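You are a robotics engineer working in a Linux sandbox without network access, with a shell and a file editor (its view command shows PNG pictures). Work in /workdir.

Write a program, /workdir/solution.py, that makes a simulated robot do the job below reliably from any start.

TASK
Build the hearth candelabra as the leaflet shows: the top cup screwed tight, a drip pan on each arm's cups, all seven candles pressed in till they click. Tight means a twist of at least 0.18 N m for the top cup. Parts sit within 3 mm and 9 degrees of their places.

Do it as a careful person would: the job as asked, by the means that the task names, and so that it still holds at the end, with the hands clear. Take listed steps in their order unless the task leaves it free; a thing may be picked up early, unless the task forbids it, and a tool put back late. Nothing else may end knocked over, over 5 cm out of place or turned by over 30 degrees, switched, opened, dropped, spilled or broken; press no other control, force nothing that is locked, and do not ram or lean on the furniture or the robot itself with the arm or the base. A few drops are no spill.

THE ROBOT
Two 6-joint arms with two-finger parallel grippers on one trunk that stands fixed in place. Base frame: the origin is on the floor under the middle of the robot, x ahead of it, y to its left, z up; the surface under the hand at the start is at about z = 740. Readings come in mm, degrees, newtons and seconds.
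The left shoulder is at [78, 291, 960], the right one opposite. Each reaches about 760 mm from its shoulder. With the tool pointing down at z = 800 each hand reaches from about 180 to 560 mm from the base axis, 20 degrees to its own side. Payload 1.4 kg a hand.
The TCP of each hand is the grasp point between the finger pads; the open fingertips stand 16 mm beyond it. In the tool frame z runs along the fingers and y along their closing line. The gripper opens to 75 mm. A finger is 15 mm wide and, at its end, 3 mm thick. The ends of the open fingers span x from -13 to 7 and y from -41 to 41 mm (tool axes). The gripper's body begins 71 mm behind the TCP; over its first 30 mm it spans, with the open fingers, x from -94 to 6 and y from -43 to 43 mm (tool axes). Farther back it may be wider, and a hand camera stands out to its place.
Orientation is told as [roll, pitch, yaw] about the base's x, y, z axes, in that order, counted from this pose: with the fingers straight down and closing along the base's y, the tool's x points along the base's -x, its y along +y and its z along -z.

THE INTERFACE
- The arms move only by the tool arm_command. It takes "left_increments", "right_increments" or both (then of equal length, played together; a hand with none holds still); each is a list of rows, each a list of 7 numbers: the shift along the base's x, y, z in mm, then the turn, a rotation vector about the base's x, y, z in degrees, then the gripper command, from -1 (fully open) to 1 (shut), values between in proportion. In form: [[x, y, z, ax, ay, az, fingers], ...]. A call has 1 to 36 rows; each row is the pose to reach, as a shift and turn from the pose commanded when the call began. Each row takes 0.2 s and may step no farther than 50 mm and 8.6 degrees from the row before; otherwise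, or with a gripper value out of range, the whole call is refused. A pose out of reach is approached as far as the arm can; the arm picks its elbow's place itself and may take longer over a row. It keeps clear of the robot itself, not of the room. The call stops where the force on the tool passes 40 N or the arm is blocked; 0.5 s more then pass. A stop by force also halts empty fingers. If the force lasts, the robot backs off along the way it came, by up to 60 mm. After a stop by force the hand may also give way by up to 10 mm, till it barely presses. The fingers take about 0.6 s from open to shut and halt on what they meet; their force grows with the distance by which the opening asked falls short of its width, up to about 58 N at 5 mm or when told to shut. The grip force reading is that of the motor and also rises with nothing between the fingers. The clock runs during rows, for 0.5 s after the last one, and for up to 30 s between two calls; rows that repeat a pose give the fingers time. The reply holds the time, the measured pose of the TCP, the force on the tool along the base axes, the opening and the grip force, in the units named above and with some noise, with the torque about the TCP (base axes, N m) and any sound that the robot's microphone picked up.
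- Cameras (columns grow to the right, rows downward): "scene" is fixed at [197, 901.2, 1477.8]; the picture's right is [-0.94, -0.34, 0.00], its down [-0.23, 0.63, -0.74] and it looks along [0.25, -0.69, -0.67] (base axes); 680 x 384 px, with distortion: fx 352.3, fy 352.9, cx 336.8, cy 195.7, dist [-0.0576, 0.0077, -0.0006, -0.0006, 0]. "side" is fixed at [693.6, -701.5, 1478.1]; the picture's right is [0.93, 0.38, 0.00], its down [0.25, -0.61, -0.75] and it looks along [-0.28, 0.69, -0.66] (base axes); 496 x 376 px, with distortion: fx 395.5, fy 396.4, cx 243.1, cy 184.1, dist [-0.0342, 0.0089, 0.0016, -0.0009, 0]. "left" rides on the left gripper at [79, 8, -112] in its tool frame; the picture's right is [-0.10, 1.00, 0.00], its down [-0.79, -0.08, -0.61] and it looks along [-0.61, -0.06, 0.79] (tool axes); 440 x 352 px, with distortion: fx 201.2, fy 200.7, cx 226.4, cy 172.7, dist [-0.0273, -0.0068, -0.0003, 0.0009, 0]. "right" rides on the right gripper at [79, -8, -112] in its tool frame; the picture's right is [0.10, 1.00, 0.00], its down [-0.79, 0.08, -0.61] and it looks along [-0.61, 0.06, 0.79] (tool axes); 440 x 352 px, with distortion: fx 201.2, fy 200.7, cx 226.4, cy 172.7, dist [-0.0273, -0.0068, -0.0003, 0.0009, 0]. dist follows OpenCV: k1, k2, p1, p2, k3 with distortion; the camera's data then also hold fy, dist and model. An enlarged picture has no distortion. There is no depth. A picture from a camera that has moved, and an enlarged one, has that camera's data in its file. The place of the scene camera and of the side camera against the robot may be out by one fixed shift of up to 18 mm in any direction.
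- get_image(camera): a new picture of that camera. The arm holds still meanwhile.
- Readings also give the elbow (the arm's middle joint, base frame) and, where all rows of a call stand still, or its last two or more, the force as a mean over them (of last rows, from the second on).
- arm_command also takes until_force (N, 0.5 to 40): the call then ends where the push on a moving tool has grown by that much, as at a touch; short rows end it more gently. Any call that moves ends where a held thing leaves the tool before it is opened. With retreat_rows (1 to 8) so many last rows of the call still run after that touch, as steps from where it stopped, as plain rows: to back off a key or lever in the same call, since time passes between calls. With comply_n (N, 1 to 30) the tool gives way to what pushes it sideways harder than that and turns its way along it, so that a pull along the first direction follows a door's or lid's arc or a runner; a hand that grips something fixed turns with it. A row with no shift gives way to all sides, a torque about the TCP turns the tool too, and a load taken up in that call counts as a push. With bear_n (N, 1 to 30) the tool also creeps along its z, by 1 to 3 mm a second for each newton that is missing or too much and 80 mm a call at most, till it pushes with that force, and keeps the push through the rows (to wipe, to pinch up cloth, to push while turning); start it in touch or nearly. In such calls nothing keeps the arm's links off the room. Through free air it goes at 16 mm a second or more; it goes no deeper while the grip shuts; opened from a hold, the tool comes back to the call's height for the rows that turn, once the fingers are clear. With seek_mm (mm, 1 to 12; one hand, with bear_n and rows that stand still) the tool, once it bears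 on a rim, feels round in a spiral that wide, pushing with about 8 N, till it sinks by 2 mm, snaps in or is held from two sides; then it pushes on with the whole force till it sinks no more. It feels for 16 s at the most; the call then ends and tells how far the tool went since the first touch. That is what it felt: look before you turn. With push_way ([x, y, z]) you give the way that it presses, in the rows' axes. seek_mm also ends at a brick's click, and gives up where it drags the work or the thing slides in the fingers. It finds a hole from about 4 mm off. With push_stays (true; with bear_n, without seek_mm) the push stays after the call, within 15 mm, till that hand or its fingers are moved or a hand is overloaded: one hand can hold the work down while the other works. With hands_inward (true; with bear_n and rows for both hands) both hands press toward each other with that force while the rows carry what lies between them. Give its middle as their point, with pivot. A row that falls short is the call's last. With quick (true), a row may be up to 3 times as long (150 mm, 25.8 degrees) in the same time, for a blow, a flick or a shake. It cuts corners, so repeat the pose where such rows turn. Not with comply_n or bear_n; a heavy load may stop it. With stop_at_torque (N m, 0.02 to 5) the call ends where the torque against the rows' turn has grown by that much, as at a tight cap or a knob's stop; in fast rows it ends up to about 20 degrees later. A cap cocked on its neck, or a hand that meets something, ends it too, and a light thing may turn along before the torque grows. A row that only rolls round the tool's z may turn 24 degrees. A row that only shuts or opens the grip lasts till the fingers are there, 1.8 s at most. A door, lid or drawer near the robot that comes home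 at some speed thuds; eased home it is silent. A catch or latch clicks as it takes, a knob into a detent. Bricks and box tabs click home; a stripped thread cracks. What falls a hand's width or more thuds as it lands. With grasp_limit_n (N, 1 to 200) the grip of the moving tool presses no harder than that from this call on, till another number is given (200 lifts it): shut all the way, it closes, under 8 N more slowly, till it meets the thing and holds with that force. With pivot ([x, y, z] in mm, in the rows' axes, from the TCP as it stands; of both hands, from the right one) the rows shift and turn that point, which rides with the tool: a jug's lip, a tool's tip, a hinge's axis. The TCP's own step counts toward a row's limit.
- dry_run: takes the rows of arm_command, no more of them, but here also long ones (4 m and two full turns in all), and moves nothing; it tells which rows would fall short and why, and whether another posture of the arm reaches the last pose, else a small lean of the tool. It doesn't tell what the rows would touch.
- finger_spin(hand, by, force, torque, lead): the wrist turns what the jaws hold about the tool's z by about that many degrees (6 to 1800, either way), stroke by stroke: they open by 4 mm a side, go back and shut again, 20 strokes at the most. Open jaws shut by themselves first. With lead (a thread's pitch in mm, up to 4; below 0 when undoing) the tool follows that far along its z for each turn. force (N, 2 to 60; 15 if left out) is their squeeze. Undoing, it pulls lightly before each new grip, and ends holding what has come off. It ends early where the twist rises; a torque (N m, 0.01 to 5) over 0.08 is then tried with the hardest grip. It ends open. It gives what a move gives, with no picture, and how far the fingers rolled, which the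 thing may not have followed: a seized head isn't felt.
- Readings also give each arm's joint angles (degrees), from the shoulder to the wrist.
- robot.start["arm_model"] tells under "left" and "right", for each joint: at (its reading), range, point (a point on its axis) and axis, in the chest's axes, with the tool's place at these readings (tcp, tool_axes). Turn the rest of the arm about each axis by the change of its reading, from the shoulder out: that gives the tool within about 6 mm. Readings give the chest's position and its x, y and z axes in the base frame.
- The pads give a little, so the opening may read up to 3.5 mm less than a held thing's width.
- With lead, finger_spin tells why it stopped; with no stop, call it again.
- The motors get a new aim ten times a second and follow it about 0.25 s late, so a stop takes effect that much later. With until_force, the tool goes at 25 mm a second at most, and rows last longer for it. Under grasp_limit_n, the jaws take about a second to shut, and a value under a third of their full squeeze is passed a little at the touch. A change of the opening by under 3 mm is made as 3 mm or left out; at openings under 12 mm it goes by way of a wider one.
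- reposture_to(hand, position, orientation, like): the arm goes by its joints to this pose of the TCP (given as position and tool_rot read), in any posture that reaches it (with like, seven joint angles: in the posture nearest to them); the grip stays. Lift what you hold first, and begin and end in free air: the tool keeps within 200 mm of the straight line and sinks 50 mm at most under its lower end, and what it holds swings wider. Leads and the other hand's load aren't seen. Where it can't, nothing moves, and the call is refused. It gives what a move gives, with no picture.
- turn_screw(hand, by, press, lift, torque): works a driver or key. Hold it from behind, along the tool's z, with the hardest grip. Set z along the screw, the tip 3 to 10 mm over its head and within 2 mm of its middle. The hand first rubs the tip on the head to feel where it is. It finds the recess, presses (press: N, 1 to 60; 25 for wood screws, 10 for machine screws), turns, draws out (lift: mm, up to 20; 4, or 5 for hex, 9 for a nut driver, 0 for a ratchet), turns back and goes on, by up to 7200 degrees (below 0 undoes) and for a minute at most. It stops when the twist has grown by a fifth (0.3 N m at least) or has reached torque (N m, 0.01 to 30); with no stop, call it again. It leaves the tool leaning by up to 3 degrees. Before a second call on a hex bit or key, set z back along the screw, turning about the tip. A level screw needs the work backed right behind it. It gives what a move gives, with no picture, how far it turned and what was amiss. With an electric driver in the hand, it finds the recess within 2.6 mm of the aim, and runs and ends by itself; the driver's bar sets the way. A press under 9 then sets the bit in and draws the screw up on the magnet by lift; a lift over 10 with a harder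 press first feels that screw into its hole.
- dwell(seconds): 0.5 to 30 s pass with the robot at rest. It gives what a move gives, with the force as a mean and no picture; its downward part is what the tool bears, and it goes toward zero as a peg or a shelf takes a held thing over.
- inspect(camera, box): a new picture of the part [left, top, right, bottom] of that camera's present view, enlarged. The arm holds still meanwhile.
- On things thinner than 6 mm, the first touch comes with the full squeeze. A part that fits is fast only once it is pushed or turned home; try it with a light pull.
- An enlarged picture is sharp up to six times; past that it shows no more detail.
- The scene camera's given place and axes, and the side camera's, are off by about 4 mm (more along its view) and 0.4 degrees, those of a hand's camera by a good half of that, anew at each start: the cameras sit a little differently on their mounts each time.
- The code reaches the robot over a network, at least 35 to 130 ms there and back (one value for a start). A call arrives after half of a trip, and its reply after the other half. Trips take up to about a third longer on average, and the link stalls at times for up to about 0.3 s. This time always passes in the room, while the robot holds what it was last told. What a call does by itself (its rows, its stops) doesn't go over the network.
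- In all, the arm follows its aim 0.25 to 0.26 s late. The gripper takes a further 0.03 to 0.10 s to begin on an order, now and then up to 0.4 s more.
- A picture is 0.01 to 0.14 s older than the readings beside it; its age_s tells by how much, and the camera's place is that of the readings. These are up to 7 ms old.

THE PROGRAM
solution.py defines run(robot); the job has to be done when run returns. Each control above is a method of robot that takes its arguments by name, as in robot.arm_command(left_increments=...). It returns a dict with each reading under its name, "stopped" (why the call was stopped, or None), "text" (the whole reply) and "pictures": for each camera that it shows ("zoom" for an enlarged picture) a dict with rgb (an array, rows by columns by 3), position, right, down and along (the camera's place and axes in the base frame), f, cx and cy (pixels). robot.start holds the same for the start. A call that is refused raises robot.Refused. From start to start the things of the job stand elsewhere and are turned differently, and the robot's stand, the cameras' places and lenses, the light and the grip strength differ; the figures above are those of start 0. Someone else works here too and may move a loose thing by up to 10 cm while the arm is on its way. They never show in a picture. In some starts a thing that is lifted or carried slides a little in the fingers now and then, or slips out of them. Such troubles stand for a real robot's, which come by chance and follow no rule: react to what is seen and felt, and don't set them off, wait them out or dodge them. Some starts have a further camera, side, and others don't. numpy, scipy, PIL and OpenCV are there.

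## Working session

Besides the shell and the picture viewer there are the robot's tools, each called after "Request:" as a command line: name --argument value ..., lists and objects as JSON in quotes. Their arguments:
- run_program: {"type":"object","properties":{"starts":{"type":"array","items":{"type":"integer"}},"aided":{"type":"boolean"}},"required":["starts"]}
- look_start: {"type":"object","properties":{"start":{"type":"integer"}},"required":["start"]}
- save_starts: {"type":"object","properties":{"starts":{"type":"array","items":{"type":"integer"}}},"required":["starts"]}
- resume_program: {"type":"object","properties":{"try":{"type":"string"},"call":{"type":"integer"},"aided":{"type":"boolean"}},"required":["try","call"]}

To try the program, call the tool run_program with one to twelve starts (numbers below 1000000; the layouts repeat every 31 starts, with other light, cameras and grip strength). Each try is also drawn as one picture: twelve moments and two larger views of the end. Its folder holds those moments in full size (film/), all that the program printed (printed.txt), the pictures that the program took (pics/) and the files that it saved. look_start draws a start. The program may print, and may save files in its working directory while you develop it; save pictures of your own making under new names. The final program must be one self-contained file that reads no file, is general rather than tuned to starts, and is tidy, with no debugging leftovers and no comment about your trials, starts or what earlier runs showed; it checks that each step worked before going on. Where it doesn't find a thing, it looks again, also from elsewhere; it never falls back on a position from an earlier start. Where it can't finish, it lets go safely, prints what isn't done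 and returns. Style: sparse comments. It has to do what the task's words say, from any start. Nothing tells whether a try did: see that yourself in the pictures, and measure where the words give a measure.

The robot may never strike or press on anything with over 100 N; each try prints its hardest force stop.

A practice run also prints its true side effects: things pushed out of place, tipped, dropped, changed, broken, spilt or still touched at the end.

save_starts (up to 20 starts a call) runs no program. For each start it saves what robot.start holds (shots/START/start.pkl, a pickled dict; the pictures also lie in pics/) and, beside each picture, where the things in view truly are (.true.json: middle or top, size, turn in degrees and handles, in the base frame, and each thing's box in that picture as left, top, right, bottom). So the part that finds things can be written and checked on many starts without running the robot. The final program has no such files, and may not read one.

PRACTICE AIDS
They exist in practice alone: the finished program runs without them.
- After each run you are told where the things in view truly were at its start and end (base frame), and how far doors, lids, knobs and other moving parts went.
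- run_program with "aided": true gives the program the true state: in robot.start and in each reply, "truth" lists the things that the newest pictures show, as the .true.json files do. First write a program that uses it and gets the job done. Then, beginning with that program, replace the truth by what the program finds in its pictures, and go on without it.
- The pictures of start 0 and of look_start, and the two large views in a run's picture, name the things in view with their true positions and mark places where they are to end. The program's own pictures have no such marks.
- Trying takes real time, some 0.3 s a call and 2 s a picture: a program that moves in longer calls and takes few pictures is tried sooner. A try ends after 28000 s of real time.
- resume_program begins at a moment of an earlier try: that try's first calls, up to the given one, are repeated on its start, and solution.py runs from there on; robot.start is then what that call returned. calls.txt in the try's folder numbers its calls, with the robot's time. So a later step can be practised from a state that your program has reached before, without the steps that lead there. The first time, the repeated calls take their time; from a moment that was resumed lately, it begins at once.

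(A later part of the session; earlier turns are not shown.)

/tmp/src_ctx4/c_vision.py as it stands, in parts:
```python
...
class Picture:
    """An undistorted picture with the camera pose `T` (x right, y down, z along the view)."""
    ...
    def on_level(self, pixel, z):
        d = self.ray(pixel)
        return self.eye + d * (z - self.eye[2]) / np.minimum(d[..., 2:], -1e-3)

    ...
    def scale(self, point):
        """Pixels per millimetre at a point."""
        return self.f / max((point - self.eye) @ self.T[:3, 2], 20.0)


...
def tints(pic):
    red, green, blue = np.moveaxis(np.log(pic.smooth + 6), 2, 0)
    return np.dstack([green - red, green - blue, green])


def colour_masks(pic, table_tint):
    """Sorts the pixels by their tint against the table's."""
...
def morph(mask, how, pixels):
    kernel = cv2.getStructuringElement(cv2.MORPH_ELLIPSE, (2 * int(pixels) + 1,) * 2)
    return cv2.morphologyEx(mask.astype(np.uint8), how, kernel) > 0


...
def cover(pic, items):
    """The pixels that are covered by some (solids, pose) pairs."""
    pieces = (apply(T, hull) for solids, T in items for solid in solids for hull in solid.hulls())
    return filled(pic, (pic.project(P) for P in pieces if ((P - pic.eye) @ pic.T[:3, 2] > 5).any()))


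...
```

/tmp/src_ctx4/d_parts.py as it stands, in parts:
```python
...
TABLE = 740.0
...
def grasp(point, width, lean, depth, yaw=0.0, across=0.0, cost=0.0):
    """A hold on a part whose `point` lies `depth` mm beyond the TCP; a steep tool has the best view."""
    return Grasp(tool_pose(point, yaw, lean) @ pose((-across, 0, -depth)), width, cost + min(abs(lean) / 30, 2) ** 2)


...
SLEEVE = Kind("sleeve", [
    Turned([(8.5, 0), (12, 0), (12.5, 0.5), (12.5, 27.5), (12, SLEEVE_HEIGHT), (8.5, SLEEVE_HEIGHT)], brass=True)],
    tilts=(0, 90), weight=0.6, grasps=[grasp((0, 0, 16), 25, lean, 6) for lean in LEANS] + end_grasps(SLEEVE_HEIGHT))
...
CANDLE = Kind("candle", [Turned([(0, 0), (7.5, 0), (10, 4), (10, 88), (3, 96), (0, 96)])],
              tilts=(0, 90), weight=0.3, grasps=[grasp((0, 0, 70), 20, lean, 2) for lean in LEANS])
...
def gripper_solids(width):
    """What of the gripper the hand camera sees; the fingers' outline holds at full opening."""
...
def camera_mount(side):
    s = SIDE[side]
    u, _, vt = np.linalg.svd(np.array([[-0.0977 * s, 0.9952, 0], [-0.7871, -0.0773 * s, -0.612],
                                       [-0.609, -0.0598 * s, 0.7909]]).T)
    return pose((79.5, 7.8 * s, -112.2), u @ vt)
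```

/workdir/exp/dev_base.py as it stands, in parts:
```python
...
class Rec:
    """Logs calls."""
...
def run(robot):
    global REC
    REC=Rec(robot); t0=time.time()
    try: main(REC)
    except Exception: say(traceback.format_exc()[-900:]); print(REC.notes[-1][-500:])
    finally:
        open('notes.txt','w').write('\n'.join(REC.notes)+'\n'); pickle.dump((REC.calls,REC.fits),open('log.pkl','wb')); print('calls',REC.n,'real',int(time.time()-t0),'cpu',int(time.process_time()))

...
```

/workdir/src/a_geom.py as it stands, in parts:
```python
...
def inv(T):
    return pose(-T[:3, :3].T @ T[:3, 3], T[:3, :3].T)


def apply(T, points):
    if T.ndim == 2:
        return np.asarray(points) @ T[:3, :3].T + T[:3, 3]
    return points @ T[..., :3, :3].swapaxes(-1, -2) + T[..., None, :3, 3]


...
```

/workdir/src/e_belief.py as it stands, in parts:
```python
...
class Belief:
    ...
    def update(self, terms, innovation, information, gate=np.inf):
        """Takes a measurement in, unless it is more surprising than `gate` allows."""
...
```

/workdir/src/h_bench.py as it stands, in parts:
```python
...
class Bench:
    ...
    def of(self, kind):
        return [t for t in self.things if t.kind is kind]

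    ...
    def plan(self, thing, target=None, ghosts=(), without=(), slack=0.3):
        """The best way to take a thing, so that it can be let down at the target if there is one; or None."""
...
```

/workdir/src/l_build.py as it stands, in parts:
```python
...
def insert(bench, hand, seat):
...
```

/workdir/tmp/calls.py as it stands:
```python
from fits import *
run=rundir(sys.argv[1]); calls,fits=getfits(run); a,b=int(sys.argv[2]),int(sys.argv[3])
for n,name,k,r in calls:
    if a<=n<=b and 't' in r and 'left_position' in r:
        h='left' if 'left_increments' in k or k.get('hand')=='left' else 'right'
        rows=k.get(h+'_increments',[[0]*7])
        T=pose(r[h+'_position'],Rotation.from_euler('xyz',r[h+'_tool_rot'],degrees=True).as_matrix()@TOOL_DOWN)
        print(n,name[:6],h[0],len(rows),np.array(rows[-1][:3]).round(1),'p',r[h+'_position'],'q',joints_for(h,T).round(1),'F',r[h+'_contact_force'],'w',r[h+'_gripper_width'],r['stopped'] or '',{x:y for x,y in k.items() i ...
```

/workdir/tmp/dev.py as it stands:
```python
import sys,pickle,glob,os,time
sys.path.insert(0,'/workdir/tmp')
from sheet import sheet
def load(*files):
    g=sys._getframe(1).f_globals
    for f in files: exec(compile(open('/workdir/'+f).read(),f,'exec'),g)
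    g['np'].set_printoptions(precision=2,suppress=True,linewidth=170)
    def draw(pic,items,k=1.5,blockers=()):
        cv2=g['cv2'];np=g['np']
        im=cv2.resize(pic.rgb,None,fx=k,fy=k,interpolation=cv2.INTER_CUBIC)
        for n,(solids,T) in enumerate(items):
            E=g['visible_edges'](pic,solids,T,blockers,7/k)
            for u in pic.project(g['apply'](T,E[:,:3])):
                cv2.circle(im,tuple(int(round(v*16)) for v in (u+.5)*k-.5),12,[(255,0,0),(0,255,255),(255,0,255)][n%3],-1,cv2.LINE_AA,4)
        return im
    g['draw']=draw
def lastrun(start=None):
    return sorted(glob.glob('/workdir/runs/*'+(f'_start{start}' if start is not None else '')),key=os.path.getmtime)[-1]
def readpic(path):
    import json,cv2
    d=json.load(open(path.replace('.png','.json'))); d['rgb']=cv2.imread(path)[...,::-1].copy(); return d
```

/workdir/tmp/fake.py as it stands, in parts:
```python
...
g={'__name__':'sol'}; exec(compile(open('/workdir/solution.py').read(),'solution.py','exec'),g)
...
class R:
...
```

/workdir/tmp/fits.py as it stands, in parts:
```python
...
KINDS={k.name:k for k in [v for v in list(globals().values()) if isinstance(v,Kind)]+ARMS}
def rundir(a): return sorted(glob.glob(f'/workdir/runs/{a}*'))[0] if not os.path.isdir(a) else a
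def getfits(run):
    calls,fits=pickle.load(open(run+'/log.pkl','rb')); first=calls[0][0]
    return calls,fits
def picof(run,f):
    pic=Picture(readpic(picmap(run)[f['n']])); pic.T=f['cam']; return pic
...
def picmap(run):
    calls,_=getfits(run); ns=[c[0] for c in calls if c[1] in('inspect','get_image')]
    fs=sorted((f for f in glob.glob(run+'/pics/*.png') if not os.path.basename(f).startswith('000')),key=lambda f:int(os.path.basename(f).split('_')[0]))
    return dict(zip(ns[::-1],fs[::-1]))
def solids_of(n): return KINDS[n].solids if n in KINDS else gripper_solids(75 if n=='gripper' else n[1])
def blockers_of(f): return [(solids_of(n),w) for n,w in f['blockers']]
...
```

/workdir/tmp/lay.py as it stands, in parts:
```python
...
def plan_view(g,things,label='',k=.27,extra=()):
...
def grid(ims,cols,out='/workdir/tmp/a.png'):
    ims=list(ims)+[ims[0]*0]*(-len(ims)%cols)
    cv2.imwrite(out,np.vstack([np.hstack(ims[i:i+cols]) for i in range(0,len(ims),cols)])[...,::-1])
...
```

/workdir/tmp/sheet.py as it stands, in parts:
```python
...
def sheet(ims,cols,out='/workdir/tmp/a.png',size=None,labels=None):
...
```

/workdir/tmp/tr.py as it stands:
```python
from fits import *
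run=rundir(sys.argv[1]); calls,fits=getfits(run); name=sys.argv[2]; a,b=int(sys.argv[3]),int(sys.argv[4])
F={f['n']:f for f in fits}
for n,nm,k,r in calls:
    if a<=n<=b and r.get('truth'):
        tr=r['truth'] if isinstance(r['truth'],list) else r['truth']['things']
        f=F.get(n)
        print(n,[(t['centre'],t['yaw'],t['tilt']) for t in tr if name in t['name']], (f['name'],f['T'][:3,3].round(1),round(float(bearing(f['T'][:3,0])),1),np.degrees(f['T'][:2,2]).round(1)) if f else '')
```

```bash
cd /workdir && grep -nE "MOVE|FIT|TROUBLE|found|SITES" runs/027_start69/notes.txt | cut -c1-150 | sed -n '14,62p' | grep -v "drip pan on"; cat tmp/why.py tmp/rehearse.py; sed -n 1,60p tmp/fake.py
```

```text
124:[41 39s]   found drip pan True [ 433.64 -258.53  745.  ]
131:[43 39s]   found candle True [ 539.26 -182.16  750.  ]
153:[64 57s]   found rack True [ 596.42 -139.83  754.01]
166:[74 67s]   found drip pan True [ 304.24 -297.41  745.  ]
167:[74 67s] SITES [(4.5, array([335.,  40.]), 60), (4.6, array([335.,  60.]), 45), (4.6, array([350.,  60.]), 45)]
168:[74 67s] MOVE drip pan [299.79   6.13 745.02] to [ 380. -420.  740.] right -0.22 0.00
188:[94 114s] MOVE drip pan [327.39 112.78 745.01] to [320. 260. 740.] left -0.22 0.00
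209:[117 165s] MOVE foot [477.68 126.91 826.33] to [335.    40.   739.33] left -0.53 0.11
229:[138 215s] FIT sleeve 1 [430.84 255.1  754.  ] left -1.67 0.44
288:[185 314s] TROUBLE the sleeve 1 doesn't go on
300:[198 340s] FIT sleeve 1 [420.   280.69 754.01] left -1.68 0.44
344:[231 406s] FIT long arm [539.59 483.03 760.  ] left -3.18 0.33
397:[272 492s] FIT sleeve 2 [509.01 269.24 754.  ] left -0.99 0.25
427:[296 545s] FIT medium arm [450.81 369.64 759.99] left -0.30 0.10
465:[327 612s] FIT sleeve 3 [603.26  54.84 753.99] left -1.64 1.00
496:[352 667s] FIT short arm [478.82 622.03 759.99] left -0.87 0.52
529:[380 728s] MOVE top cup [341.06 524.36 755.7 ] to [320. 520. 740.] left -3.33 1.78
549:[402 781s] FIT top cup [319.19 519.77 760.51] left -0.33 0.00
884:[721 1443s] FIT candle on the long arm [ 550.54 -207.11  794.12] right -1.67 1.36
920:[753 1512s] FIT candle on the long arm [ 569.94 -158.69  794.07] right -0.70 0.11
956:[785 1578s] FIT candle on the medium arm [ 587.69 -111.7   794.  ] right -0.95 0.69
996:[821 1652s] FIT candle on the medium arm [ 617.76 -179.84  794.11] right -1.26 1.00
1039:[859 1729s] FIT candle on the short arm [ 637.61 -130.9   794.02] right -1.63 1.36
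1074:[890 1793s] TROUBLE no candle can be brought to its place
1077:[892 1824s] TROUBLE no candle can be brought to its place
1078:[892 1824s] TROUBLE no candle can be brought to its place
1079:[892 1824s] TROUBLE no candle can be brought to its place
1080:[892 1824s] TROUBLE no candle can be brought to its place
1081:[892 1824s] TROUBLE no candle can be brought to its place
1082:[892 1824s] TROUBLE no candle can be brought to its place
1083:[892 1824s] TROUBLE no candle can be brought to its place
import sys; sys.path.insert(0,'/workdir/tmp')
import fake; g=fake.g; globals().update({k:v for k,v in g.items() if not k.startswith('__')})
n=27; r=fake.R(n); g['REC']=Rec(r); b=Bench(g['REC']); from_truth(b,n); t=b.of(CUP)[0]
site=pose((350,40,740))@spun(60); ghosts=ghosts_at(site)
print(stays_handy(b,t,ghosts)); b.of(FOOT)[0].T=site
p=b.plan(t); print(p.merit,p.take.round(2)); hand=p.hand
grip_=inv(t.pose@p.spin)@p.take; print(grip_.round(2))
for i,(T,stop) in enumerate(stops_for(b,t,ghosts,90)):
    m=b.puts(hand,stop,grip_,p.grasp.width,b.space([t])); P=stop.places@grip_; q=hand.joints(P)
    print(T[:3,3],m.max(),joint_margin(q).max(),b.space([t]).clearance(hand.spheres(q,57)).max())
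    if i>5: break
"""offline rehearsal of the whole job with perfect sight: rehearse.py n..."""
import sys,time; sys.path.insert(0,'/workdir/tmp')
import fake,lay,pickle; g=fake.g; np=g['np']
g['snap']=lambda *a:None
def rehearse(n,show=False):
    r=fake.R(n%31); R=g['REC']=g['Rec'](r); b=g['Bench'](R); g['from_truth'](b,n); fake.R.bench=b; t0=time.time()
    if n>=31:
        rng=np.random.default_rng(n); d=rng.normal(0,18,2)
        b.table_edges[:,2]-=b.table_edges[:,:2]@d
        for t in b.things:
            if t.parent is None: t.T=g['displaced'](t.T,t.kind.middle,np.r_[d+rng.normal(0,3,2),0,0,0,rng.uniform(-180,180) if t.kind in(g['CUP'],g['FOOT']) else rng.normal(0,2)])
    e=b.table_edges[:,2]; b.walls=[(g['pose']((e[0]+470,(e[1]-e[2])/2+40,740),g['about']('y',20))@g['pose']((150,0,0)),g['vec'](150,190,260),0.0)]
    before=pickle.loads(pickle.dumps([(t.kind.name,t.pose) for t in b.things])); kinds={k.name:k for k in g['KINDS_ALL']}
    import io,contextlib; out=io.StringIO()
    with contextlib.redirect_stdout(out): g['work'](b)
    N=R.notes; open(f'/tmp/fake/notes{n}.txt','w').write('\n'.join(N))
    moves=[x.split('MOVE ')[1].split(' [')[0] for x in N if 'MOVE' in x]; worst=sorted((float(x.split()[-2]),x.split('FIT ')[1].split(' [')[0],x.split()[-1]) for x in N if '] FIT' in x)[:2]
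    f=b.of(g['FOOT'])[0].pose
    print(n,out.getvalue().strip()[:90],f[:2,3].round(),round(g['bearing'](f[:3,0])),'moves',len(moves),[m for m in moves if m not in('drip pan','sleeve','foot')],worst,{x.split('TROUBLE')[1] for x in N if 'TROUBLE' in x} or '','%.0fs'%(time.time()-t0),flush=True)
    return lay.plan_view(g,[g['Thing'](kinds[k],T) for k,T in before],n,extra=g['ghosts_at'](f)[:14])
if __name__=='__main__':
    from multiprocessing import Pool
    ns=[int(a) for a in sys.argv[1:]] if len(sys.argv)!=3 else range(int(sys.argv[1]),int(sys.argv[2]))
    with Pool(2) as p: lay.grid(p.map(rehearse,ns,1),4)
"""A crude offline robot: kinematics only, with perfect sight, to catch plain errors before a real run."""
import pickle,sys,numpy as np,os,traceback
from scipy.spatial.transform import Rotation
os.makedirs('/tmp/fake',exist_ok=True); os.chdir('/tmp/fake')
g={'__name__':'sol'}; exec(compile(open('/workdir/solution.py').read(),'solution.py','exec'),g)
g['Bench'].measure=lambda *a,**k:True
g['Bench'].calibrate=lambda *a,**k:True
g['FRICTION']*=0; g['SHAKE']*=0; g['BIAS_LIMIT']*=0; g['SAG']*=0; g['STIFFNESS']*=1e6
_grip=g['grip']
def grip(b,thing,plan): R.w=plan.grasp.width; return _grip(b,thing,plan)
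g['grip']=grip
g['scan']=lambda *a:[]
_st=g['stroke']
def stroke(hand,foot,z,start,**k):
    R.w=27; r=_st(hand,foot,z,start,**k); R.bench.of(g['CUP'])[0].T[2,3]=162; return r
g['stroke']=stroke
_un=g['unsnap']
def unsnap(p):
    b=_un(p)
    for h in b.hands: R.me.T[h.side]=h.command.copy(); h.bias*=0
    R.me.start.update(R.me.reply())
    return b
g['unsnap']=unsnap
class R:
    w=0
    class Refused(Exception): pass
    def __init__(s,n):
        R.me=s; s.start=pickle.load(open(f'/workdir/shots/{n}/start.pkl','rb')); s.start['truth']=[]; s.state={k:v for k,v in s.start.items() if k!='pictures'}; s.T={h:g['reading'](s.start,h) for h in g['SIDE']}
    def reply(s):
        for h,T in s.T.items():
            s.state[h+'_position']=list(T[:3,3]); s.state[h+'_tool_rot']=list(Rotation.from_matrix(T[:3,:3]@g['TOOL_DOWN']).as_euler('xyz',degrees=True))
        return dict(s.state,stopped=None,text='')
    def arm_command(s,**k):
        for h in s.T:
            if h+'_increments' in k:
                r=k[h+'_increments'][-1]; s.T[h]=g['pose'](s.T[h][:3,3]+r[:3],g['turn'](r[3:6])@s.T[h][:3,:3]); s.state[h+'_gripper_width']=(1-r[6])*37.5 or R.w-1
        return dict(s.reply(),heard='snap',stopped='torque' if 'stop_at_torque' in k else None,text='' if all(g['joint_margin'](g['joints_for'](h,T))>-1.5 for h,T in s.T.items()) else 'out of reach',left_wrist_torque=[0,0,1],right_wrist_torque=[0,0,1])
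    def reposture_to(s,**k): return s.reply()
    dwell=finger_spin=reposture_to
    def get_image(s,camera): return {'pictures':{camera:s.start['pictures'][camera]}}
    def inspect(s,camera,box): return {'pictures':{'zoom':s.start['pictures'][camera]}}
if __name__=='__main__': g['run'](R(int(sys.argv[1]) if len(sys.argv)>1 else 0))
```

```bash
cd /workdir/tmp && export OMP_NUM_THREADS=1 && cat > ld.py <<'E'
import sys,glob; sys.path.insert(0,'/workdir/tmp')
import fake,lay; g=fake.g; globals().update({k:v for k,v in g.items() if not k.startswith('__')})
def load(run,n=None):
    fs=sorted(glob.glob(f'/workdir/runs/{run}/snap_*.pkl'),key=lambda f:int(f.split('_')[-1][:-4])); f=fs[-1] if n is None else [x for x in fs if int(x.split('_')[-1][:-4])<=n][-1]
    r=fake.R(int(run.split('start')[1])%31); g['REC']=Rec(r); b=g['unsnap'](f); fake.R.bench=b; print(f); return b
E
cat > w2.py <<'E'
from ld import *
b=load('027_start69'); ims=[lay.plan_view(g,b.things,69,.5)]
for t in b.of(CANDLE):
    if not t.seat:
        p=b.plan(t); q=b.plan(t,without=[x for x in b.of(CANDLE) if x is not t and not x.seat]); print(t.middle,t.upright,p and p.merit,q and (q.merit,q.hand.side,q.grasp.cost))
print([(w[0][:3,3]-w[0][:3,0]*150).round() for w in b.walls])
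b=load('027_start75'); ims+=[lay.plan_view(g,b.things,75,.5)]
for t in b.of(SLEEVE):
    if not t.seat:
        p=b.plan(t); print(t.middle,t.upright,p and (p.merit,p.hand.side,p.grasp.cost))
lay.grid(ims,2)
E
python w2.py; grep -E "fit candle" ../runs/027_start69/notes.txt | head -12 | cut -c1-100
```

```text
/workdir/runs/027_start69/snap_890.pkl
[ 564.69 -118.7   749.99] False None None
[ 546.27 -179.12  750.  ] False None None
[array([ 610., -600.,  740.]), array([ 610., -550.,  740.]), array([ 610., -500.,  740.]), array([710.,   0., 740.]), array([660.,  50., 740.]), array([670., 100., 740.]), array([680., 150., 740.]), array([690., 200., 740.]), array([710., 250., 740.]), array([740., 400., 740.]), array([800., 450., 740.]), array([790., 500., 740.]), array([840., 550., 740.])]
/workdir/runs/027_start75/snap_630.pkl
[358.19 -18.52 753.99] True None
[49 53s]   fit candle sup 0.31 n 94 d [-19.2  33.6  21.3   2.1  -0.9   2.1] sd [35.3 23.7 18.8  2.4 
[51 53s]   fit candle sup 0.30 n 142 d [ 0.4 -2.4 -2.1 -0.8  0.3  0.9] sd [3.9 4.2 2.1 0.8 0.7 2.7]
[56 57s]   fit candle sup 0.21 n 108 d [ 1.8 -9.4 -4.8 -1.6  0.6 -0.4] sd [4.9 9.4 4.2 1.1 0.8 2.7]
[59 57s]   fit candle sup 0.87 n 169 d [-1.5  1.5  1.7  0.3  0.1 -0. ] sd [1.8 1.5 1.2 1.3 1.3 2.1]
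[60 57s]   fit candle sup 0.86 n 163 d [-1.5  0.2  1.9  0.5  0.1 -0. ] sd [1.5 1.3 1.1 1.3 1.2 2. ]
[61 57s]   fit candle sup 0.05 n 151 d [-1.   5.2 -0.3 -3.9 -1.   0. ] sd [1.5 1.2 1.  1.2 1.2 2. ]
[62 57s]   fit candle sup 0.86 n 158 d [-2.2 -0.   1.9  0.4  0.1 -0. ] sd [1.5 1.2 1.1 1.2 1.2 2. ]
[63 57s]   fit candle sup 0.86 n 151 d [-0.6  0.6  0.9  0.3  0.  -0. ] sd [1.4 1.2 0.9 1.2 1.2 2. ]
[64 57s]   fit candle sup 0.82 n 143 d [-0.7  0.5  0.5  0.2  0.2 -0. ] sd [1.4 1.2 1.  1.2 1.2 2. ]
[726 1457s]   fit candle sup 0.87 n 136 d [ 1.   0.4  0.7  0.2 -0.5  0. ] sd [3.4 3.3 1.8 0.4 0.6 2.
[734 1478s]   fit candle sup 0.77 n 150 d [ 0.5 -0.3  0.3 -0.5 -0.3  0. ] sd [3.2 1.4 2.  1.6 3.  1.
[737 1486s]   fit candle sup 0.64 n 167 d [-0.2 -0.1  0.1  0.1 -0.1 -0. ] sd [1.2 1.  0.8 0.9 1.1 1.
```

View /workdir/tmp/a.png

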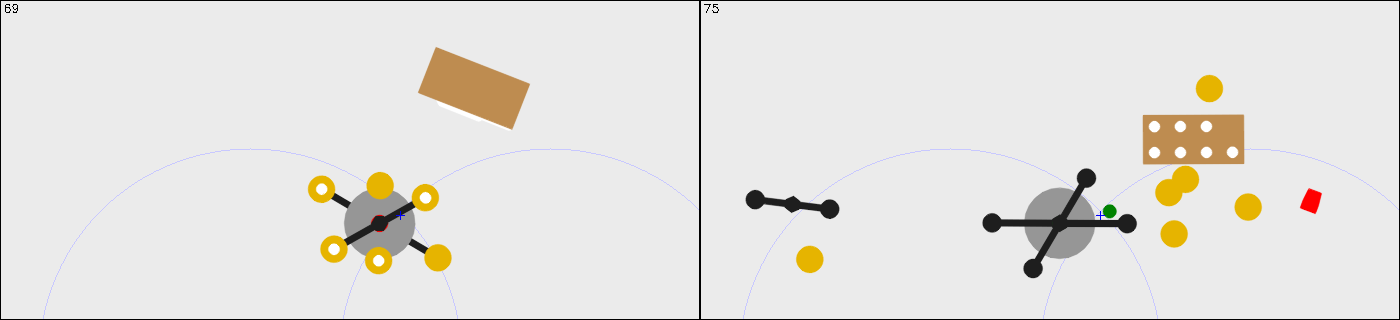

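```bash
cd /workdir && show(){ awk -F'[][]' -v a=$2 -v b=$3 '{split($2,x," "); if (x[1]>=a && x[1]<=b) print}' runs/027_start$1/notes.txt | grep -vE "resync|match|SNAP" | cut -c1-140; }; show 73 336 378 | grep -vE "fit short"; echo; show 88 806 822; echo; show 89 468 478; cd tmp; python tr.py 027_start73 foot 336 380 | awk 'NR%8==0' | cut -c1-60
```

```text
[338 645s]     travel l [354.  22. 945.] err [ 1.4  0.8 -0.9  0.2 -0.1 -0.5] F [ 0.  0. -2.]
[340 645s]   fit foot sup 0.00 n 0 d [0. 0. 0. 0. 0. 0.] sd [1.9 2.  1.3 0.4 0.4 1. ]
[341 645s]   fit foot sup 0.00 n 0 d [0. 0. 0. 0. 0. 0.] sd [12.1 12.2  1.3  0.4  0.4 10.1]
[342 649s]     slide l [356.  22. 994.] err [ 1.6 -0.4 -1.8  0.  -0.   0.1] F [ 0. -1. -3.]
[343 649s]   fit foot sup 0.00 n 0 d [0. 0. 0. 0. 0. 0.] sd [2.1 2.2 1.3 0.4 0.4 1. ]
[344 649s]   fit foot sup 0.00 n 0 d [0. 0. 0. 0. 0. 0.] sd [40.1 40.1  1.3  0.4  0.4 15. ]
[346 654s]     travel l [272.  28. 945.] err [ 1.2  0.2  1.8 -0.  -0.3 -0.1] F [ 0.  0. -3.]
[347 654s]   fit foot sup 0.97 n 38 d [ 0.5 -1.2  1.  -0.2 -0.2 -0. ] sd [1.7 2.2 1.6 0.4 0.4 1. ]
[349 658s]     travel l [355.  22. 945.] err [ 0.8 -1.8  4.  -0.5 -1.   0.2] F [-0.  2. -3.]
[351 658s]   fit foot sup 0.55 n 21 d [ 1.3  0.   0.9  0.1 -0.   0. ] sd [1.9 2.  1.3 0.4 0.4 1.3]
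[352 658s]   fit foot sup 0.27 n 68 d [ 64.5 -27.3   2.2  -0.4  -0.3  -0.4] sd [12.1 12.2  1.3  0.4  0.4 10.1]
[352 658s]   aim [ 0.39 -1.87 11.15 -0.53 -0.85  0.27] [1.25 0.45 1.02 0.39 0.36 1.33]
[353 663s]     settle l [355.  21. 937.] err [ 1.2 -0.2  0.1 -0.  -0.4  0.3] F [ 1. -1. -2.]
[355 663s]   fit foot sup 0.00 n 0 d [0. 0. 0. 0. 0. 0.] sd [1.4 1.3 1.2 0.3 0.3 1.3]
[356 663s]   fit foot sup 0.61 n 20 d [-25.8  13.3  -0.4   0.2   0.1   1. ] sd [12.1 12.1  1.2  0.3  0.3 10.1]
[356 663s]   aim [ 26.72 -13.57   0.19  -0.07  -0.45  -1.43] [3.67 4.52 1.21 0.42 0.4  8.39]
[357 666s]     slide l [329.  35. 945.] err [ 1.4  0.7  0.8  0.1 -0.  -0.6] F [-0.  0. -3.]
[358 670s]     settle l [329.  35. 937.] err [ 1.1  0.4  1.1 -0.  -0.2 -0.2] F [ 0.  0. -3.]
[360 670s]   fit foot sup 0.00 n 0 d [0. 0. 0. 0. 0. 0.] sd [2.7 2.1 1.3 0.4 0.4 8.4]
[361 670s]   fit foot sup 0.34 n 33 d [35.8  0.9  0.6 -0.1 -0.2 -6.4] sd [12.3 12.2  1.3  0.4  0.4 13. ]
[362 674s]     slide l [330.  36. 988.] err [ 1.  -1.2 -2.2  0.  -0.   0. ] F [ 0. -0. -3.]
[363 674s]   fit foot sup 0.00 n 0 d [0. 0. 0. 0. 0. 0.] sd [3.  2.4 1.3 0.4 0.4 8.4]
[364 674s]   fit foot sup 0.00 n 0 d [0. 0. 0. 0. 0. 0.] sd [40.1 40.1  1.3  0.4  0.4 17.2]
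[366 679s]     travel l [328.  13. 956.] err [ 0.7 -2.3  4.8 -1.  -1.   0.3] F [-4.  3. -4.]
[367 679s]   fit foot sup 0.27 n 208 d [16.8 -0.7  1.3 -0.5 -0.8 15.9] sd [3.1 2.4 1.2 0.4 0.4 8.4]
[368 679s]   fit foot sup 0.00 n 0 d [-30.3 -19.5 -13.5   0.1   0.4 -24.8] sd [40.1 40.1  1.2  0.4  0.4 17.2]
[370 683s]     travel l [309.   5. 956.] err [ 0.7  0.5 -3.7  0.5  0.2  0.5] F [ 1. -2. -3.]
[371 683s]   fit foot sup 0.34 n 149 d [ 8.8 -3.4  0.4  0.1 -0.1  6.6] sd [3.1 2.4 1.2 0.4 0.4 8.4]
[372 683s]   fit foot sup 0.00 n 0 d [-50.7   6.1 -23.7   0.3  -0.    6.5] sd [40.1 40.1  1.2  0.4  0.4 17.2]
[374 690s]     travel l [248.  42. 945.] err [ 1.4 -0.6  2.1 -0.  -0.3 -0.3] F [-0.  1. -2.]
[375 690s]   fit foot sup 0.14 n 35 d [-0.5 -2.4  0.4 -0.3  0.  -0.4] sd [2.9 2.5 1.6 0.4 0.4 8.4]
[376 690s]   fit foot sup 0.39 n 51 d [ 74.2 -48.7   0.3  -0.   -0.1   4.3] sd [40.1 40.1  1.6  0.4  0.4 17.2]
[376 690s] TROUBLE the foot isn't where it was
[377 693s]     slide l [249.  41. 987.] err [ 1.1 -1.   2.7 -0.9 -0.5  0.1] F [-0. -1. -3.]

[806 1644s]   fit long arm sup 0.74 n 187 d [ 0.6  0.7 -0.2  0.1  0.  -0.2] sd [2.4 2.5 1.2 0.4 0.4 1. ]
[806 1644s]   aim [-1.95 -1.58  9.22 -0.21  0.04 -0.07] [0.61 0.33 0.84 0.35 0.45 1.72]
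[807 1649s]     settle l [263. 228. 925.] err [ 0.3  0.3  1.  -0.2 -0.2  0.1] F [ 0. -0. -0.]
[808 1649s]   fit candle sup 0.74 n 201 d [ 0.1 -0.  -0.1  0.1  0.  -0. ] sd [1.2 0.6 0.8 0.6 1.  1.7]
[809 1649s]   fit long arm sup 0.77 n 193 d [-0.2 -0.1 -0.  -0.   0.   0. ] sd [1.5 0.8 0.9 0.3 0.3 0.7]
[809 1649s]   aim [ 0.72  0.19  0.94 -0.12 -0.16  0.05] [0.57 0.3  0.75 0.32 0.43 1.78]
[810 1653s]     slide l [262. 228. 909.] err [-0.6 -0.4 -2.8  0.   0.3 -0.2] F [ 2.  0. -2.]
[810 1653s]   stage 30.00 27.23
[811 1655s]     slide l [262. 228. 895.] err [-0.5 -0.4  3.3  0.   0.3 -0.2] F [-1.  1.  6.]
[811 1655s]   stage 16.00 19.32
[812 1657s]   push 6 [1.5, -0.9, 7.0] [-0.73  0.05  1.1   0.18  0.38 -0.22]
[813 1658s]   push 8 [-0.7, 0.0, 7.5] [-0.53  0.58  0.88  0.2   0.48 -0.02]
[814 1660s] TROUBLE the left arm is at the end of its reach
[816 1662s]     fingers l 36.00 w 35.80
[817 1665s]     slide l [254. 232. 942.] err [-17.4   6.2 -12.    1.4   4.1   0. ] F [ 1. -1.  0.]
[818 1665s]   fit candle sup 0.64 n 185 d [-0.   0.9  1.   0.3  0.6  0. ] sd [2.1 1.6 1.2 1.2 1.3 2.1]
[818 1665s]   seated candle on the long arm [-0.06  0.12  0.14] 1.00
[818 1665s] TROUBLE the candle on the long arm isn't home
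[819 1666s]     fingers l 36.00 w 35.80
[820 1668s]     slide l [236. 238. 970.] err [-16.9   5.6 -14.5   1.7   4.5  -0.1] F [-1.  1. -1.]
[820 1668s] REFIT candle on the long arm [-135.06    0.12   18.14]
[822 1672s]     travel l [262. 229. 942.] err [-6.5  3.7 -5.4  1.7  2.1  0.3] F [ 0. -0. -2.]

[468 964s]     slide r [296. -90. 853.] err [ 1.2  0.5  0.8  0.3 -0.3 -0.1] F [ 0. -0.  1.]
[468 964s]   stage 30.00 30.77
[469 966s]     slide r [295. -90. 837.] err [-0.2 -0.1  2.3  0.1 -0.2 -0. ] F [-2.  0.  2.]
[469 966s]   stage 14.00 16.27
[471 968s]     fingers r 68.00 w 68.00
[472 971s]     slide r [296. -90. 879.] err [ 0.6  0.  -2.4 -0.1  0.2 -0.1] F [ 1. -0. -0.]
[473 971s]   fit drip pan sup 0.88 n 782 d [ 0.3 -0.3  0.4  0.1 -0.1 -0. ] sd [1.6 1.5 1.2 1.2 1.3 2. ]
[473 971s]   seated drip pan on the long arm [-0.07 -0.09  0.06] 1.00
[473 971s] FIT drip pan on the long arm [494.65 -60.32 745.  ] left -1.03 0.44
[475 979s]     travel r [ 250. -520.  990.] err [-1.6  1.4 -1.2  0.1  0.4 -0.1] F [-0. -0.  0.]
[475 979s] TROUBLE there is no free way
[475 979s] FIT drip pan on the long arm [494.65 -60.32 745.  ] left -1.27 0.69
[478 991s]     travel l [493. -57. 800.] err [ 2.  -1.5  7.1 -0.4 -0.6  0.1] F [ 2. -1.  0.]
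343 [([326.0, 21.0, 827.0], -120.0, 0)] ('foot', array([332.
351 [([326.0, 21.0, 827.0], -120.0, 0)] ('foot', array([334.
359 [([326.0, 21.0, 827.0], -120.0, 0)] ('short arm', array(
367 [([326.0, 21.0, 827.0], -120.0, 0)] ('foot', array([325.
375 [([326.0, 21.0, 827.0], -120.0, 0)] ('foot', array([307.
```

```bash
cd /workdir/tmp && export OMP_NUM_THREADS=1 && python calls.py 027_start88 803 832 | cut -c1-170; python - <<'E'
from fits import *
import collections,re
cnt=collections.Counter()
for run in sorted(glob.glob('/workdir/runs/027*')):
    calls,fits=getfits(run)
    for n,name,k,r in calls:
        t=r.get('text','')
        for l in t.split('\n'):
            if not re.match(r'^(t:|left_|right_|chest|heard|truth)',l) and name!='inspect' and name!='get_image':
                key=re.sub(r'[-\d.]+','#',l)[:160]; cnt[key]+=1
                if 'reach' in l: print(run[-2:],n,l[:300])
for k,v in cnt.most_common(20): print(v,k)
E
```

```text
803 arm_co l 1 [ 8.8 -6.9  2.4] p [254.0, 227.5, 931.2] q [-18.9 -21.1 132.4  50.8  -1.9   0.4] F [-0.1, 0.5, -0.2] w 18.6  
804 repost l 1 [0 0 0] p [254.0, 227.6, 931.2] q [-18.9 -21.1 132.4  50.8  -1.9   0.4] F [-0.3, 0.2, -0.7] w 18.6  {'hand': 'left', 'position': [257.06021871278557, 227.8
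807 arm_co l 17 [ 0.4  0.5 -8. ] p [256.2, 229.1, 922.9] q [-18.4 -20.6 134.   48.5  -1.9  -0. ] F [0.5, -0.4, -0.1] w 18.6  
810 arm_co l 15 [ -0.3  -0.2 -16.5] p [255.0, 228.4, 903.3] q [-18.6 -19.3 137.6  44.   -1.9   0. ] F [1.6, 0.1, -1.6] w 18.6  
811 arm_co l 7 [  0.1  -0.  -14. ] p [255.1, 228.4, 895.4] q [-18.6 -18.7 139.1  42.   -1.9   0. ] F [-0.8, 1.0, 5.7] w 18.6  
812 arm_co l 6 [-11.9   4.6  -7.2] p [254.9, 228.8, 895.2] q [-18.6 -18.6 139.1  42.   -1.8  -0.1] F [1.5, -0.9, 7.0] w 18.6  
813 arm_co l 6 [-4.   1.6 -2.9] p [255.1, 229.3, 895.0] q [-18.5 -18.5 139.1  42.   -1.8  -0. ] F [-0.7, 0.0, 7.5] w 18.6  
814 arm_co l 6 [-4.1  1.6 -2.8] p [255.4, 230.2, 894.7] q [-18.4 -18.4 139.1  42.   -1.6   0.1] F [-1.4, -0.9, 9.7] w 18.6  
815 arm_co l 3 [ 1.  -0.4  0.8] p [255.3, 229.8, 894.7] q [-18.4 -18.4 139.1  42.   -1.6   0.2] F [-1.6, 0.2, 9.2] w 18.8  
816 arm_co l 3 [0 0 0] p [247.0, 232.6, 886.4] q [-18.4 -17.4 140.2  42.4  -1.6   0.2] F [-0.2, -0.9, 1.5] w 35.8  
817 arm_co l 10 [-8.5  2.6 45.2] p [229.6, 238.8, 928.6] q [-18.3 -20.  131.8  57.6  -1.7   0.1] F [0.7, -1.1, 0.0] w 35.8  
819 arm_co l 3 [0 0 0] p [229.5, 238.8, 928.5] q [-18.3 -20.1 131.9  57.6  -1.7   0.1] F [-0.2, -1.4, 0.8] w 35.8  
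820 arm_co l 9 [-17.7   6.2  28.5] p [212.6, 244.3, 954.7] q [-18.4 -20.  126.   68.2  -1.6   0.1] F [-0.9, 0.6, -0.6] w 35.8  
821 arm_co l 11 [ 26.1  -9.3 -24.8] p [236.5, 238.0, 930.9] q [-18.    0.1 117.8  70.3  -1.5  -0.1] F [0.5, -0.5, 0.0] w 35.8  
822 repost l 1 [0 0 0] p [248.8, 233.3, 938.3] q [-18.1  -0.1 115.5  70.   -1.6   0. ] F [0.4, -0.4, -2.0] w 35.8  {'hand': 'left', 'position': [256.35215774620883, 229.3
824 arm_co l 4 [-1.3 -0.5 -7.6] p [253.3, 229.2, 935.8] q [-18.1  -1.3 116.6  67.4  -2.5  -0. ] F [-0.6, 0.3, -1.2] w 35.8  
825 arm_co l 14 [  0.4  -0.3 -40.1] p [254.3, 228.9, 893.6] q [-18.1   1.9 123.4  57.7  -2.5  -0. ] F [0.1, -0.5, -0.7] w 35.8  
826 arm_co l 17 [ 0.2 -0.  -0.1] p [254.4, 229.1, 895.6] q [-17.9   1.6 123.2  58.1  -2.7  -0.1] F [1.6, 0.1, -0.5] w 35.8  
827 arm_co l 3 [0 0 0] p [254.3, 229.0, 895.7] q [-17.9   1.6 123.2  58.1  -2.7  -0.1] F [0.3, -0.2, 0.0] w 18.6  {'grasp_limit_n': 200}
828 arm_co l 17 [-0.9 -0.2  0.1] p [253.5, 229.1, 895.6] q [-18.1   1.1 123.7  57.7  -2.5   0.1] F [0.5, 0.2, 0.3] w 18.6  
829 arm_co l 6 [ 2.   0.1 -7.3] p [253.8, 229.3, 895.1] q [-18.    1.  123.8  57.5  -2.5   0.1] F [0.2, 0.2, 4.0] w 18.6  
830 arm_co l 6 [ 0.6  0.1 -2.4] p [253.8, 228.7, 894.8] q [-18.3   1.1 123.8  57.5  -2.4   0.1] F [-0.5, 0.5, 5.7] w 18.6  
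831 arm_co l 6 [ 0.6  0.1 -2.4] p [253.9, 228.9, 894.6] q [-18.2   1.1 123.8  57.4  -2.4   0.1] F [1.4, 0.8, 8.5] w 18.6  
832 arm_co l 6 [ 0.6  0.1 -2.4] p [254.1, 229.0, 894.5] q [-18.1   1.2 123.8  57.4  -2.5  -0. ] F [1.8, -0.3, 11.2] w 18.6  
88 814 left hand out of reach, approached as far as the arm can: row 3 (row 3: the arm would meet the robot's body; short by 4.0 mm and 2.0 degrees)
3466 left joints allow a turn about the tool's z of: [#, #]
2400 right joints allow a turn about the tool's z of: [#, #]
9 stopped in row # (left hand): the torque grew by the amount asked; the commanded pose is now the measured one
3 stopped in row # (right hand): the held thing left the tool; the commanded pose is now the measured one
3 stopped in row # (left hand): the held thing left the tool; the commanded pose is now the measured one
1 stopped in row # (right hand): the torque grew by the amount asked; the commanded pose is now the measured one
1 left hand out of reach, approached as far as the arm can: row # (row #: the arm would meet the robot's body; short by # mm and # degrees)
```

```bash
cd /workdir/tmp && export OMP_NUM_THREADS=1 && cat > idn.py <<'E'
from fits import *
import re
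load('src/e_belief.py')
TN={'long arm':'long iron arm','medium arm':'medium iron arm','short arm':'short iron arm','sleeve':'brass sleeve','top cup':'top cup','drip pan':'drip pan','candle':'dinner candle','foot':'candelabra foot'}
def iou(pic,mask,solids,T,blockers,mm=8):
    model=cover(pic,[(solids,T)]); shown=mask.astype(np.uint8)
    cv2.drawContours(shown, cv2.findContours(shown, cv2.RETR_EXTERNAL, cv2.CHAIN_APPROX_SIMPLE)[0], -1, 1, -1)
    near=morph(model,cv2.MORPH_DILATE,min(mm*pic.scale(T[:3,3]),30))&~cover(pic,blockers)
    return (near&model&(shown>0)).sum()/((near&(model|(shown>0))).sum()+1)
def iou2(pic,mask,solids,T,blockers,mm=8):
    model=cover(pic,[(solids,T)]); near=morph(model,cv2.MORPH_DILATE,min(mm*pic.scale(T[:3,3]),30))&~cover(pic,blockers)
    return (near&model&mask).sum()/((near&model).sum()+1), (near&~model&~mask).sum()/((near&~model).sum()+1)
def one(run):
    calls,fits=getfits(run); C={c[0]:c for c in calls}; rows=[]
    ns={int(m[1]) for m in re.finditer(r'\[(\d+) \d+s\]     match',open(run+'/notes.txt').read())}
    tint={}
    for n,name,k,r in calls:
        if name=='get_image' and k['camera'] not in tint:
            pic=Picture(readpic(picmap(run)[n])); x,y,_=np.moveaxis(pic.on_level(np.dstack(np.indices(pic.rgb.shape[:2])[::-1]),TABLE),2,0)
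            g=morph(cover(pic,[(gripper_solids(75),pic.T@inv(camera_mount(k['camera'])))]),cv2.MORPH_DILATE,4)
            tint[k['camera']]=np.median(tints(pic)[~g&(np.abs(x-450)<150)&(np.abs(y)<450)],0)
    for f in fits:
        if f['n'] not in ns or f['name']=='rack' or not C[f['n']][3].get('truth'): continue
        pic=picof(run,f); kind=KINDS[f['name']]; m=colour_masks(pic,tint[C[f['n']][2]['camera']]); bl=blockers_of(f)
        tr=C[f['n']][3]['truth']; tr=tr if isinstance(tr,list) else tr['things']; mid=apply(f['T'],kind.middle)
        ok=any(t['name']==TN[f['name']] and np.linalg.norm((np.array(t['centre'])-mid)[:2])<22 and abs(t['centre'][2]-mid[2])<25 for t in tr)
        up=round(f['T'][2,2]); ok=ok and (up==1 if f['name']!='top cup' else f['n']>200 or up==0)
        rows.append((run[-11:],f['n'],f['name'],up,ok,f['support'],iou(pic,m['pale' if kind is CANDLE else 'brass'],kind.patches,f['T'],bl),iou(pic,~m['table'],kind.solids,f['T'],bl),*iou2(pic,~m['table'],kind.solids,f['T'],bl)))
    return rows
if __name__=='__main__':
    from multiprocessing import Pool
    with Pool(2) as p: rows=sum(p.map(one,sorted(glob.glob('/workdir/runs/02[567]*'))),[])
    pickle.dump(rows,open('/workdir/tmp/idn.pkl','wb'))
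E
time python idn.py; python - <<'E'
import pickle,numpy as np,matplotlib
E
python - <<'E'
import pickle,numpy as np
rows=pickle.load(open('/workdir/tmp/idn.pkl','rb'))
for name in sorted({r[2] for r in rows}):
    for ok in (True,False):
        A=np.array([r[5:] for r in rows if r[2]==name and r[4]==ok and (ok or r[5]>.42 and r[6]>.45)])
        if len(A): print(name.ljust(11),ok,len(A),' | '.join(' '.join('%.2f'%v for v in np.percentile(A[:,k],[0,10,50,90,100])) for k in range(5)))
E
```

```text
candle      False 5 0.46 0.47 0.50 0.65 0.68 | 0.49 0.55 0.78 0.87 0.90 | 0.53 0.56 0.64 0.82 0.89 | 0.98 0.98 0.99 1.00 1.00 | 0.00 0.16 0.44 0.71 0.86
drip pan    True 117 0.39 0.70 0.86 0.94 0.95 | 0.53 0.97 0.98 0.99 0.99 | 0.77 0.95 0.97 0.98 0.98 | 0.77 0.78 0.83 0.91 0.99 | 0.62 0.92 0.96 0.97 0.97
drip pan    False 121 0.44 0.51 0.57 0.65 0.88 | 0.79 0.93 0.97 0.98 0.99 | 0.73 0.93 0.95 0.98 0.98 | 0.77 0.78 0.83 0.89 0.99 | 0.56 0.90 0.94 0.97 0.98
foot        True 25 0.64 0.71 0.74 0.77 0.80 | 0.74 0.74 0.75 0.76 0.76 | 0.86 0.87 0.90 0.94 0.98 | 0.86 0.88 0.90 0.94 0.98 | 0.81 0.97 0.98 0.99 0.99
long arm    True 61 0.69 0.74 0.81 0.86 0.88 | 0.85 0.87 0.92 0.94 0.94 | 0.83 0.86 0.94 0.95 0.96 | 0.83 0.86 0.94 0.96 0.97 | 0.96 0.98 0.99 1.00 1.00
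long arm    False 146 0.43 0.57 0.73 0.82 0.86 | 0.48 0.87 0.92 0.93 0.95 | 0.42 0.54 0.86 0.95 0.96 | 0.50 0.61 0.93 0.96 0.97 | 0.64 0.78 0.93 1.00 1.00
medium arm  True 20 0.72 0.75 0.83 0.86 0.87 | 0.78 0.84 0.88 0.89 0.90 | 0.73 0.84 0.87 0.90 0.92 | 0.73 0.84 0.87 0.90 0.92 | 0.95 0.98 0.99 0.99 0.99
medium arm  False 19 0.43 0.47 0.52 0.56 0.60 | 0.52 0.56 0.60 0.62 0.66 | 0.63 0.67 0.72 0.73 0.75 | 0.69 0.71 0.75 0.77 0.82 | 0.83 0.89 0.92 0.92 0.94
short arm   True 27 0.73 0.76 0.81 0.84 0.86 | 0.85 0.86 0.88 0.89 0.90 | 0.85 0.87 0.90 0.92 0.93 | 0.86 0.87 0.90 0.92 0.94 | 0.98 0.98 0.99 0.99 0.99
short arm   False 33 0.45 0.46 0.49 0.52 0.56 | 0.47 0.52 0.57 0.61 0.90 | 0.39 0.64 0.69 0.72 0.74 | 0.47 0.69 0.72 0.75 0.79 | 0.74 0.89 0.92 0.94 0.95
sleeve      True 71 0.53 0.59 0.74 0.85 0.88 | 0.82 0.86 0.92 0.94 0.95 | 0.77 0.93 0.96 0.98 0.98 | 0.79 0.87 0.98 0.99 0.99 | 0.79 0.97 0.98 0.99 0.99
sleeve      False 257 0.42 0.44 0.52 0.60 0.82 | 0.45 0.84 0.92 0.95 0.97 | 0.47 0.60 0.68 0.71 0.97 | 0.40 0.98 1.00 1.00 1.00 | 0.02 0.44 0.56 0.65 0.99
top cup     True 23 0.22 0.60 0.71 0.77 0.79 | 0.43 0.87 0.94 0.95 0.96 | 0.43 0.75 0.98 0.98 0.98 | 0.56 0.97 0.99 1.00 1.00 | 0.57 0.74 0.98 0.99 1.00
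top cup     False 187 0.42 0.47 0.54 0.59 0.63 | 0.48 0.56 0.63 0.68 0.77 | 0.48 0.70 0.81 0.84 0.87 | 0.39 0.85 0.91 0.97 1.00 | 0.00 0.65 0.85 0.87 0.91
real	0m30.350s
user	0m53.037s
sys	0m0.822s
Traceback (most recent call last):
  File "<stdin>", line 1, in <module>
ModuleNotFoundError: No module named 'matplotlib'
```

```bash
cd /workdir/tmp && python - <<'E'
import pickle,numpy as np,itertools,collections
rows=pickle.load(open('/workdir/tmp/idn.pkl','rb'))
G=collections.defaultdict(list)
for r in rows: G[r[0],r[1]].append(r)
c=collections.Counter()
for k,rs in G.items():
    stage2=all('arm' in r[2] for r in rs) and any(r[2]!='long arm' for r in rs)
    ok=[r for r in rs if r[5]>.45 and min(r[6:8])>.7]
    w=max(ok,key=lambda r:sum(r[5:8]),default=None); true=[r for r in rs if r[4]]
    res='none' if w is None else 'right' if w[4] else 'cup' if w[2]=='long arm' and not stage2 else 'WRONG'
    if res=='none' and true: res='MISSED'
    if res=='none' and not stage2 and any(r[2]=='long arm' and r[6]>.85 for r in rs): res='cupmiss'
    c[res]+=1
    if res in('WRONG','MISSED','cupmiss'): print(res,k,[(r[2],r[3],r[4],np.round(r[5:8],2).tolist()) for r in rs if r is w or r[4] or res=='cupmiss' and r[2]=='long arm'])
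print(c)
E
```

```text
cupmiss ('025_start48', 11) [('long arm', 1, False, [0.73, 0.9, 0.68])]
WRONG ('/026_start1', 48) [('drip pan', 1, False, [0.88, 0.98, 0.98])]
WRONG ('027_start65', 8) [('drip pan', 1, False, [0.76, 0.98, 0.97])]
WRONG ('027_start65', 10) [('sleeve', 1, False, [0.82, 0.93, 0.97])]
cupmiss ('027_start65', 79) [('long arm', 1, False, [0.65, 0.91, 0.66])]
cupmiss ('027_start67', 18) [('long arm', 1, False, [0.67, 0.89, 0.69])]
MISSED ('027_start67', 29) [('top cup', 0, True, [0.22, 0.43, 0.43])]
cupmiss ('027_start69', 14) [('long arm', 1, False, [0.67, 0.93, 0.57])]
MISSED ('027_start72', 44) [('drip pan', 1, True, [0.52, 0.53, 0.81])]
WRONG ('027_start72', 46) [('candle', 1, False, [0.6, 0.83, 0.72])]
cupmiss ('027_start75', 8) [('long arm', 1, False, [0.71, 0.92, 0.66])]
cupmiss ('027_start75', 10) [('long arm', 1, False, [0.58, 0.93, 0.55])]
cupmiss ('027_start75', 22) [('long arm', 1, False, [0.62, 0.93, 0.54])]
WRONG ('027_start75', 143) [('drip pan', -1, False, [0.45, 0.96, 0.94]), ('drip pan', 1, True, [0.39, 0.96, 0.94])]
cupmiss ('027_start75', 230) [('long arm', 1, False, [0.67, 0.92, 0.58])]
cupmiss ('027_start75', 236) [('long arm', 1, False, [0.63, 0.93, 0.53])]
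cupmiss ('027_start75', 249) [('long arm', 1, False, [0.65, 0.92, 0.57])]
cupmiss ('027_start75', 254) [('long arm', 1, False, [0.61, 0.93, 0.52])]
cupmiss ('027_start75', 266) [('long arm', 1, False, [0.65, 0.92, 0.57])]
cupmiss ('027_start75', 271) [('long arm', 1, False, [0.63, 0.93, 0.53])]
cupmiss ('027_start75', 355) [('long arm', 1, False, [0.65, 0.92, 0.56])]
cupmiss ('027_start75', 356) [('long arm', 1, False, [0.59, 0.92, 0.56])]
cupmiss ('027_start75', 362) [('long arm', 1, False, [0.62, 0.93, 0.53])]
cupmiss ('027_start75', 375) [('long arm', 1, False, [0.66, 0.92, 0.56])]
cupmiss ('027_start75', 376) [('long arm', 1, False, [0.6, 0.92, 0.56])]
cupmiss ('027_start75', 382) [('long arm', 1, False, [0.61, 0.93, 0.53])]
cupmiss ('027_start75', 395) [('long arm', 1, False, [0.67, 0.92, 0.58])]
cupmiss ('027_start75', 396) [('long arm', 1, False, [0.59, 0.92, 0.56])]
cupmiss ('027_start75', 401) [('long arm', 1, False, [0.62, 0.93, 0.53])]
cupmiss ('027_start75', 415) [('long arm', 1, False, [0.65, 0.92, 0.57])]
cupmiss ('027_start75', 416) [('long arm', 1, False, [0.59, 0.92, 0.57])]
cupmiss ('027_start75', 422) [('long arm', 1, False, [0.62, 0.93, 0.52])]
cupmiss ('027_start75', 435) [('long arm', 1, False, [0.68, 0.92, 0.58])]
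cupmiss ('027_start75', 436) [('long arm', 1, False, [0.6, 0.92, 0.56])]
cupmiss ('027_start75', 441) [('long arm', 1, False, [0.63, 0.93, 0.53])]
cupmiss ('027_start75', 454) [('long arm', 1, False, [0.66, 0.92, 0.57])]
cupmiss ('027_start75', 455) [('long arm', 1, False, [0.59, 0.92, 0.56])]
cupmiss ('027_start75', 460) [('long arm', 1, False, [0.62, 0.93, 0.54])]
cupmiss ('027_start75', 462) [('long arm', 1, False, [0.56, 0.93, 0.49])]
cupmiss ('027_start75', 524) [('long arm', 1, False, [0.69, 0.92, 0.62])]
cupmiss ('027_start75', 525) [('long arm', 1, False, [0.6, 0.92, 0.55])]
cupmiss ('027_start75', 531) [('long arm', 1, False, [0.63, 0.93, 0.61])]
cupmiss ('027_start75', 533) [('long arm', 1, False, [0.57, 0.92, 0.49])]
cupmiss ('027_start75', 555) [('long arm', 1, False, [0.66, 0.92, 0.57])]
cupmiss ('027_start75', 556) [('long arm', 1, False, [0.6, 0.92, 0.56])]
cupmiss ('027_start75', 561) [('long arm', 1, False, [0.62, 0.93, 0.53])]
cupmiss ('027_start75', 562) [('long arm', 1, False, [0.57, 0.92, 0.49])]
WRONG ('027_start78', 9) [('drip pan', 1, False, [0.79, 0.98, 0.98])]
WRONG ('027_start88', 45) [('candle', 1, False, [0.47, 0.9, 0.89])]
cupmiss ('027_start90', 21) [('long arm', 1, False, [0.62, 0.91, 0.64])]
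Counter({'right': 340, 'cup': 91, 'none': 57, 'cupmiss': 41, 'WRONG': 7, 'MISSED': 2})
```

```bash
cd /workdir/tmp && export OMP_NUM_THREADS=1 && python - <<'E'
from fits import *
ims=[];lab=[]
for run,n,name in [('027_start75',230,'long arm'),('027_start75',236,'long arm'),('027_start75',10,'long arm'),('027_start69',14,'long arm'),('027_start67',29,'top cup'),('027_start72',44,'drip pan'),('027_start88',45,'candle'),('027_start75',143,'drip pan')]:
    run=rundir(run); calls,fits=getfits(run); f=max((f for f in fits if f['n']==n and f['name']==name),key=lambda f:f['support'])
    ims.append(draw(picof(run,f),[(solids_of(name),f['T'])],.8,blockers_of(f))); lab.append(f'{n} {name}')
sheet(ims,4,labels=lab)
E
```

```text
(no output)
```

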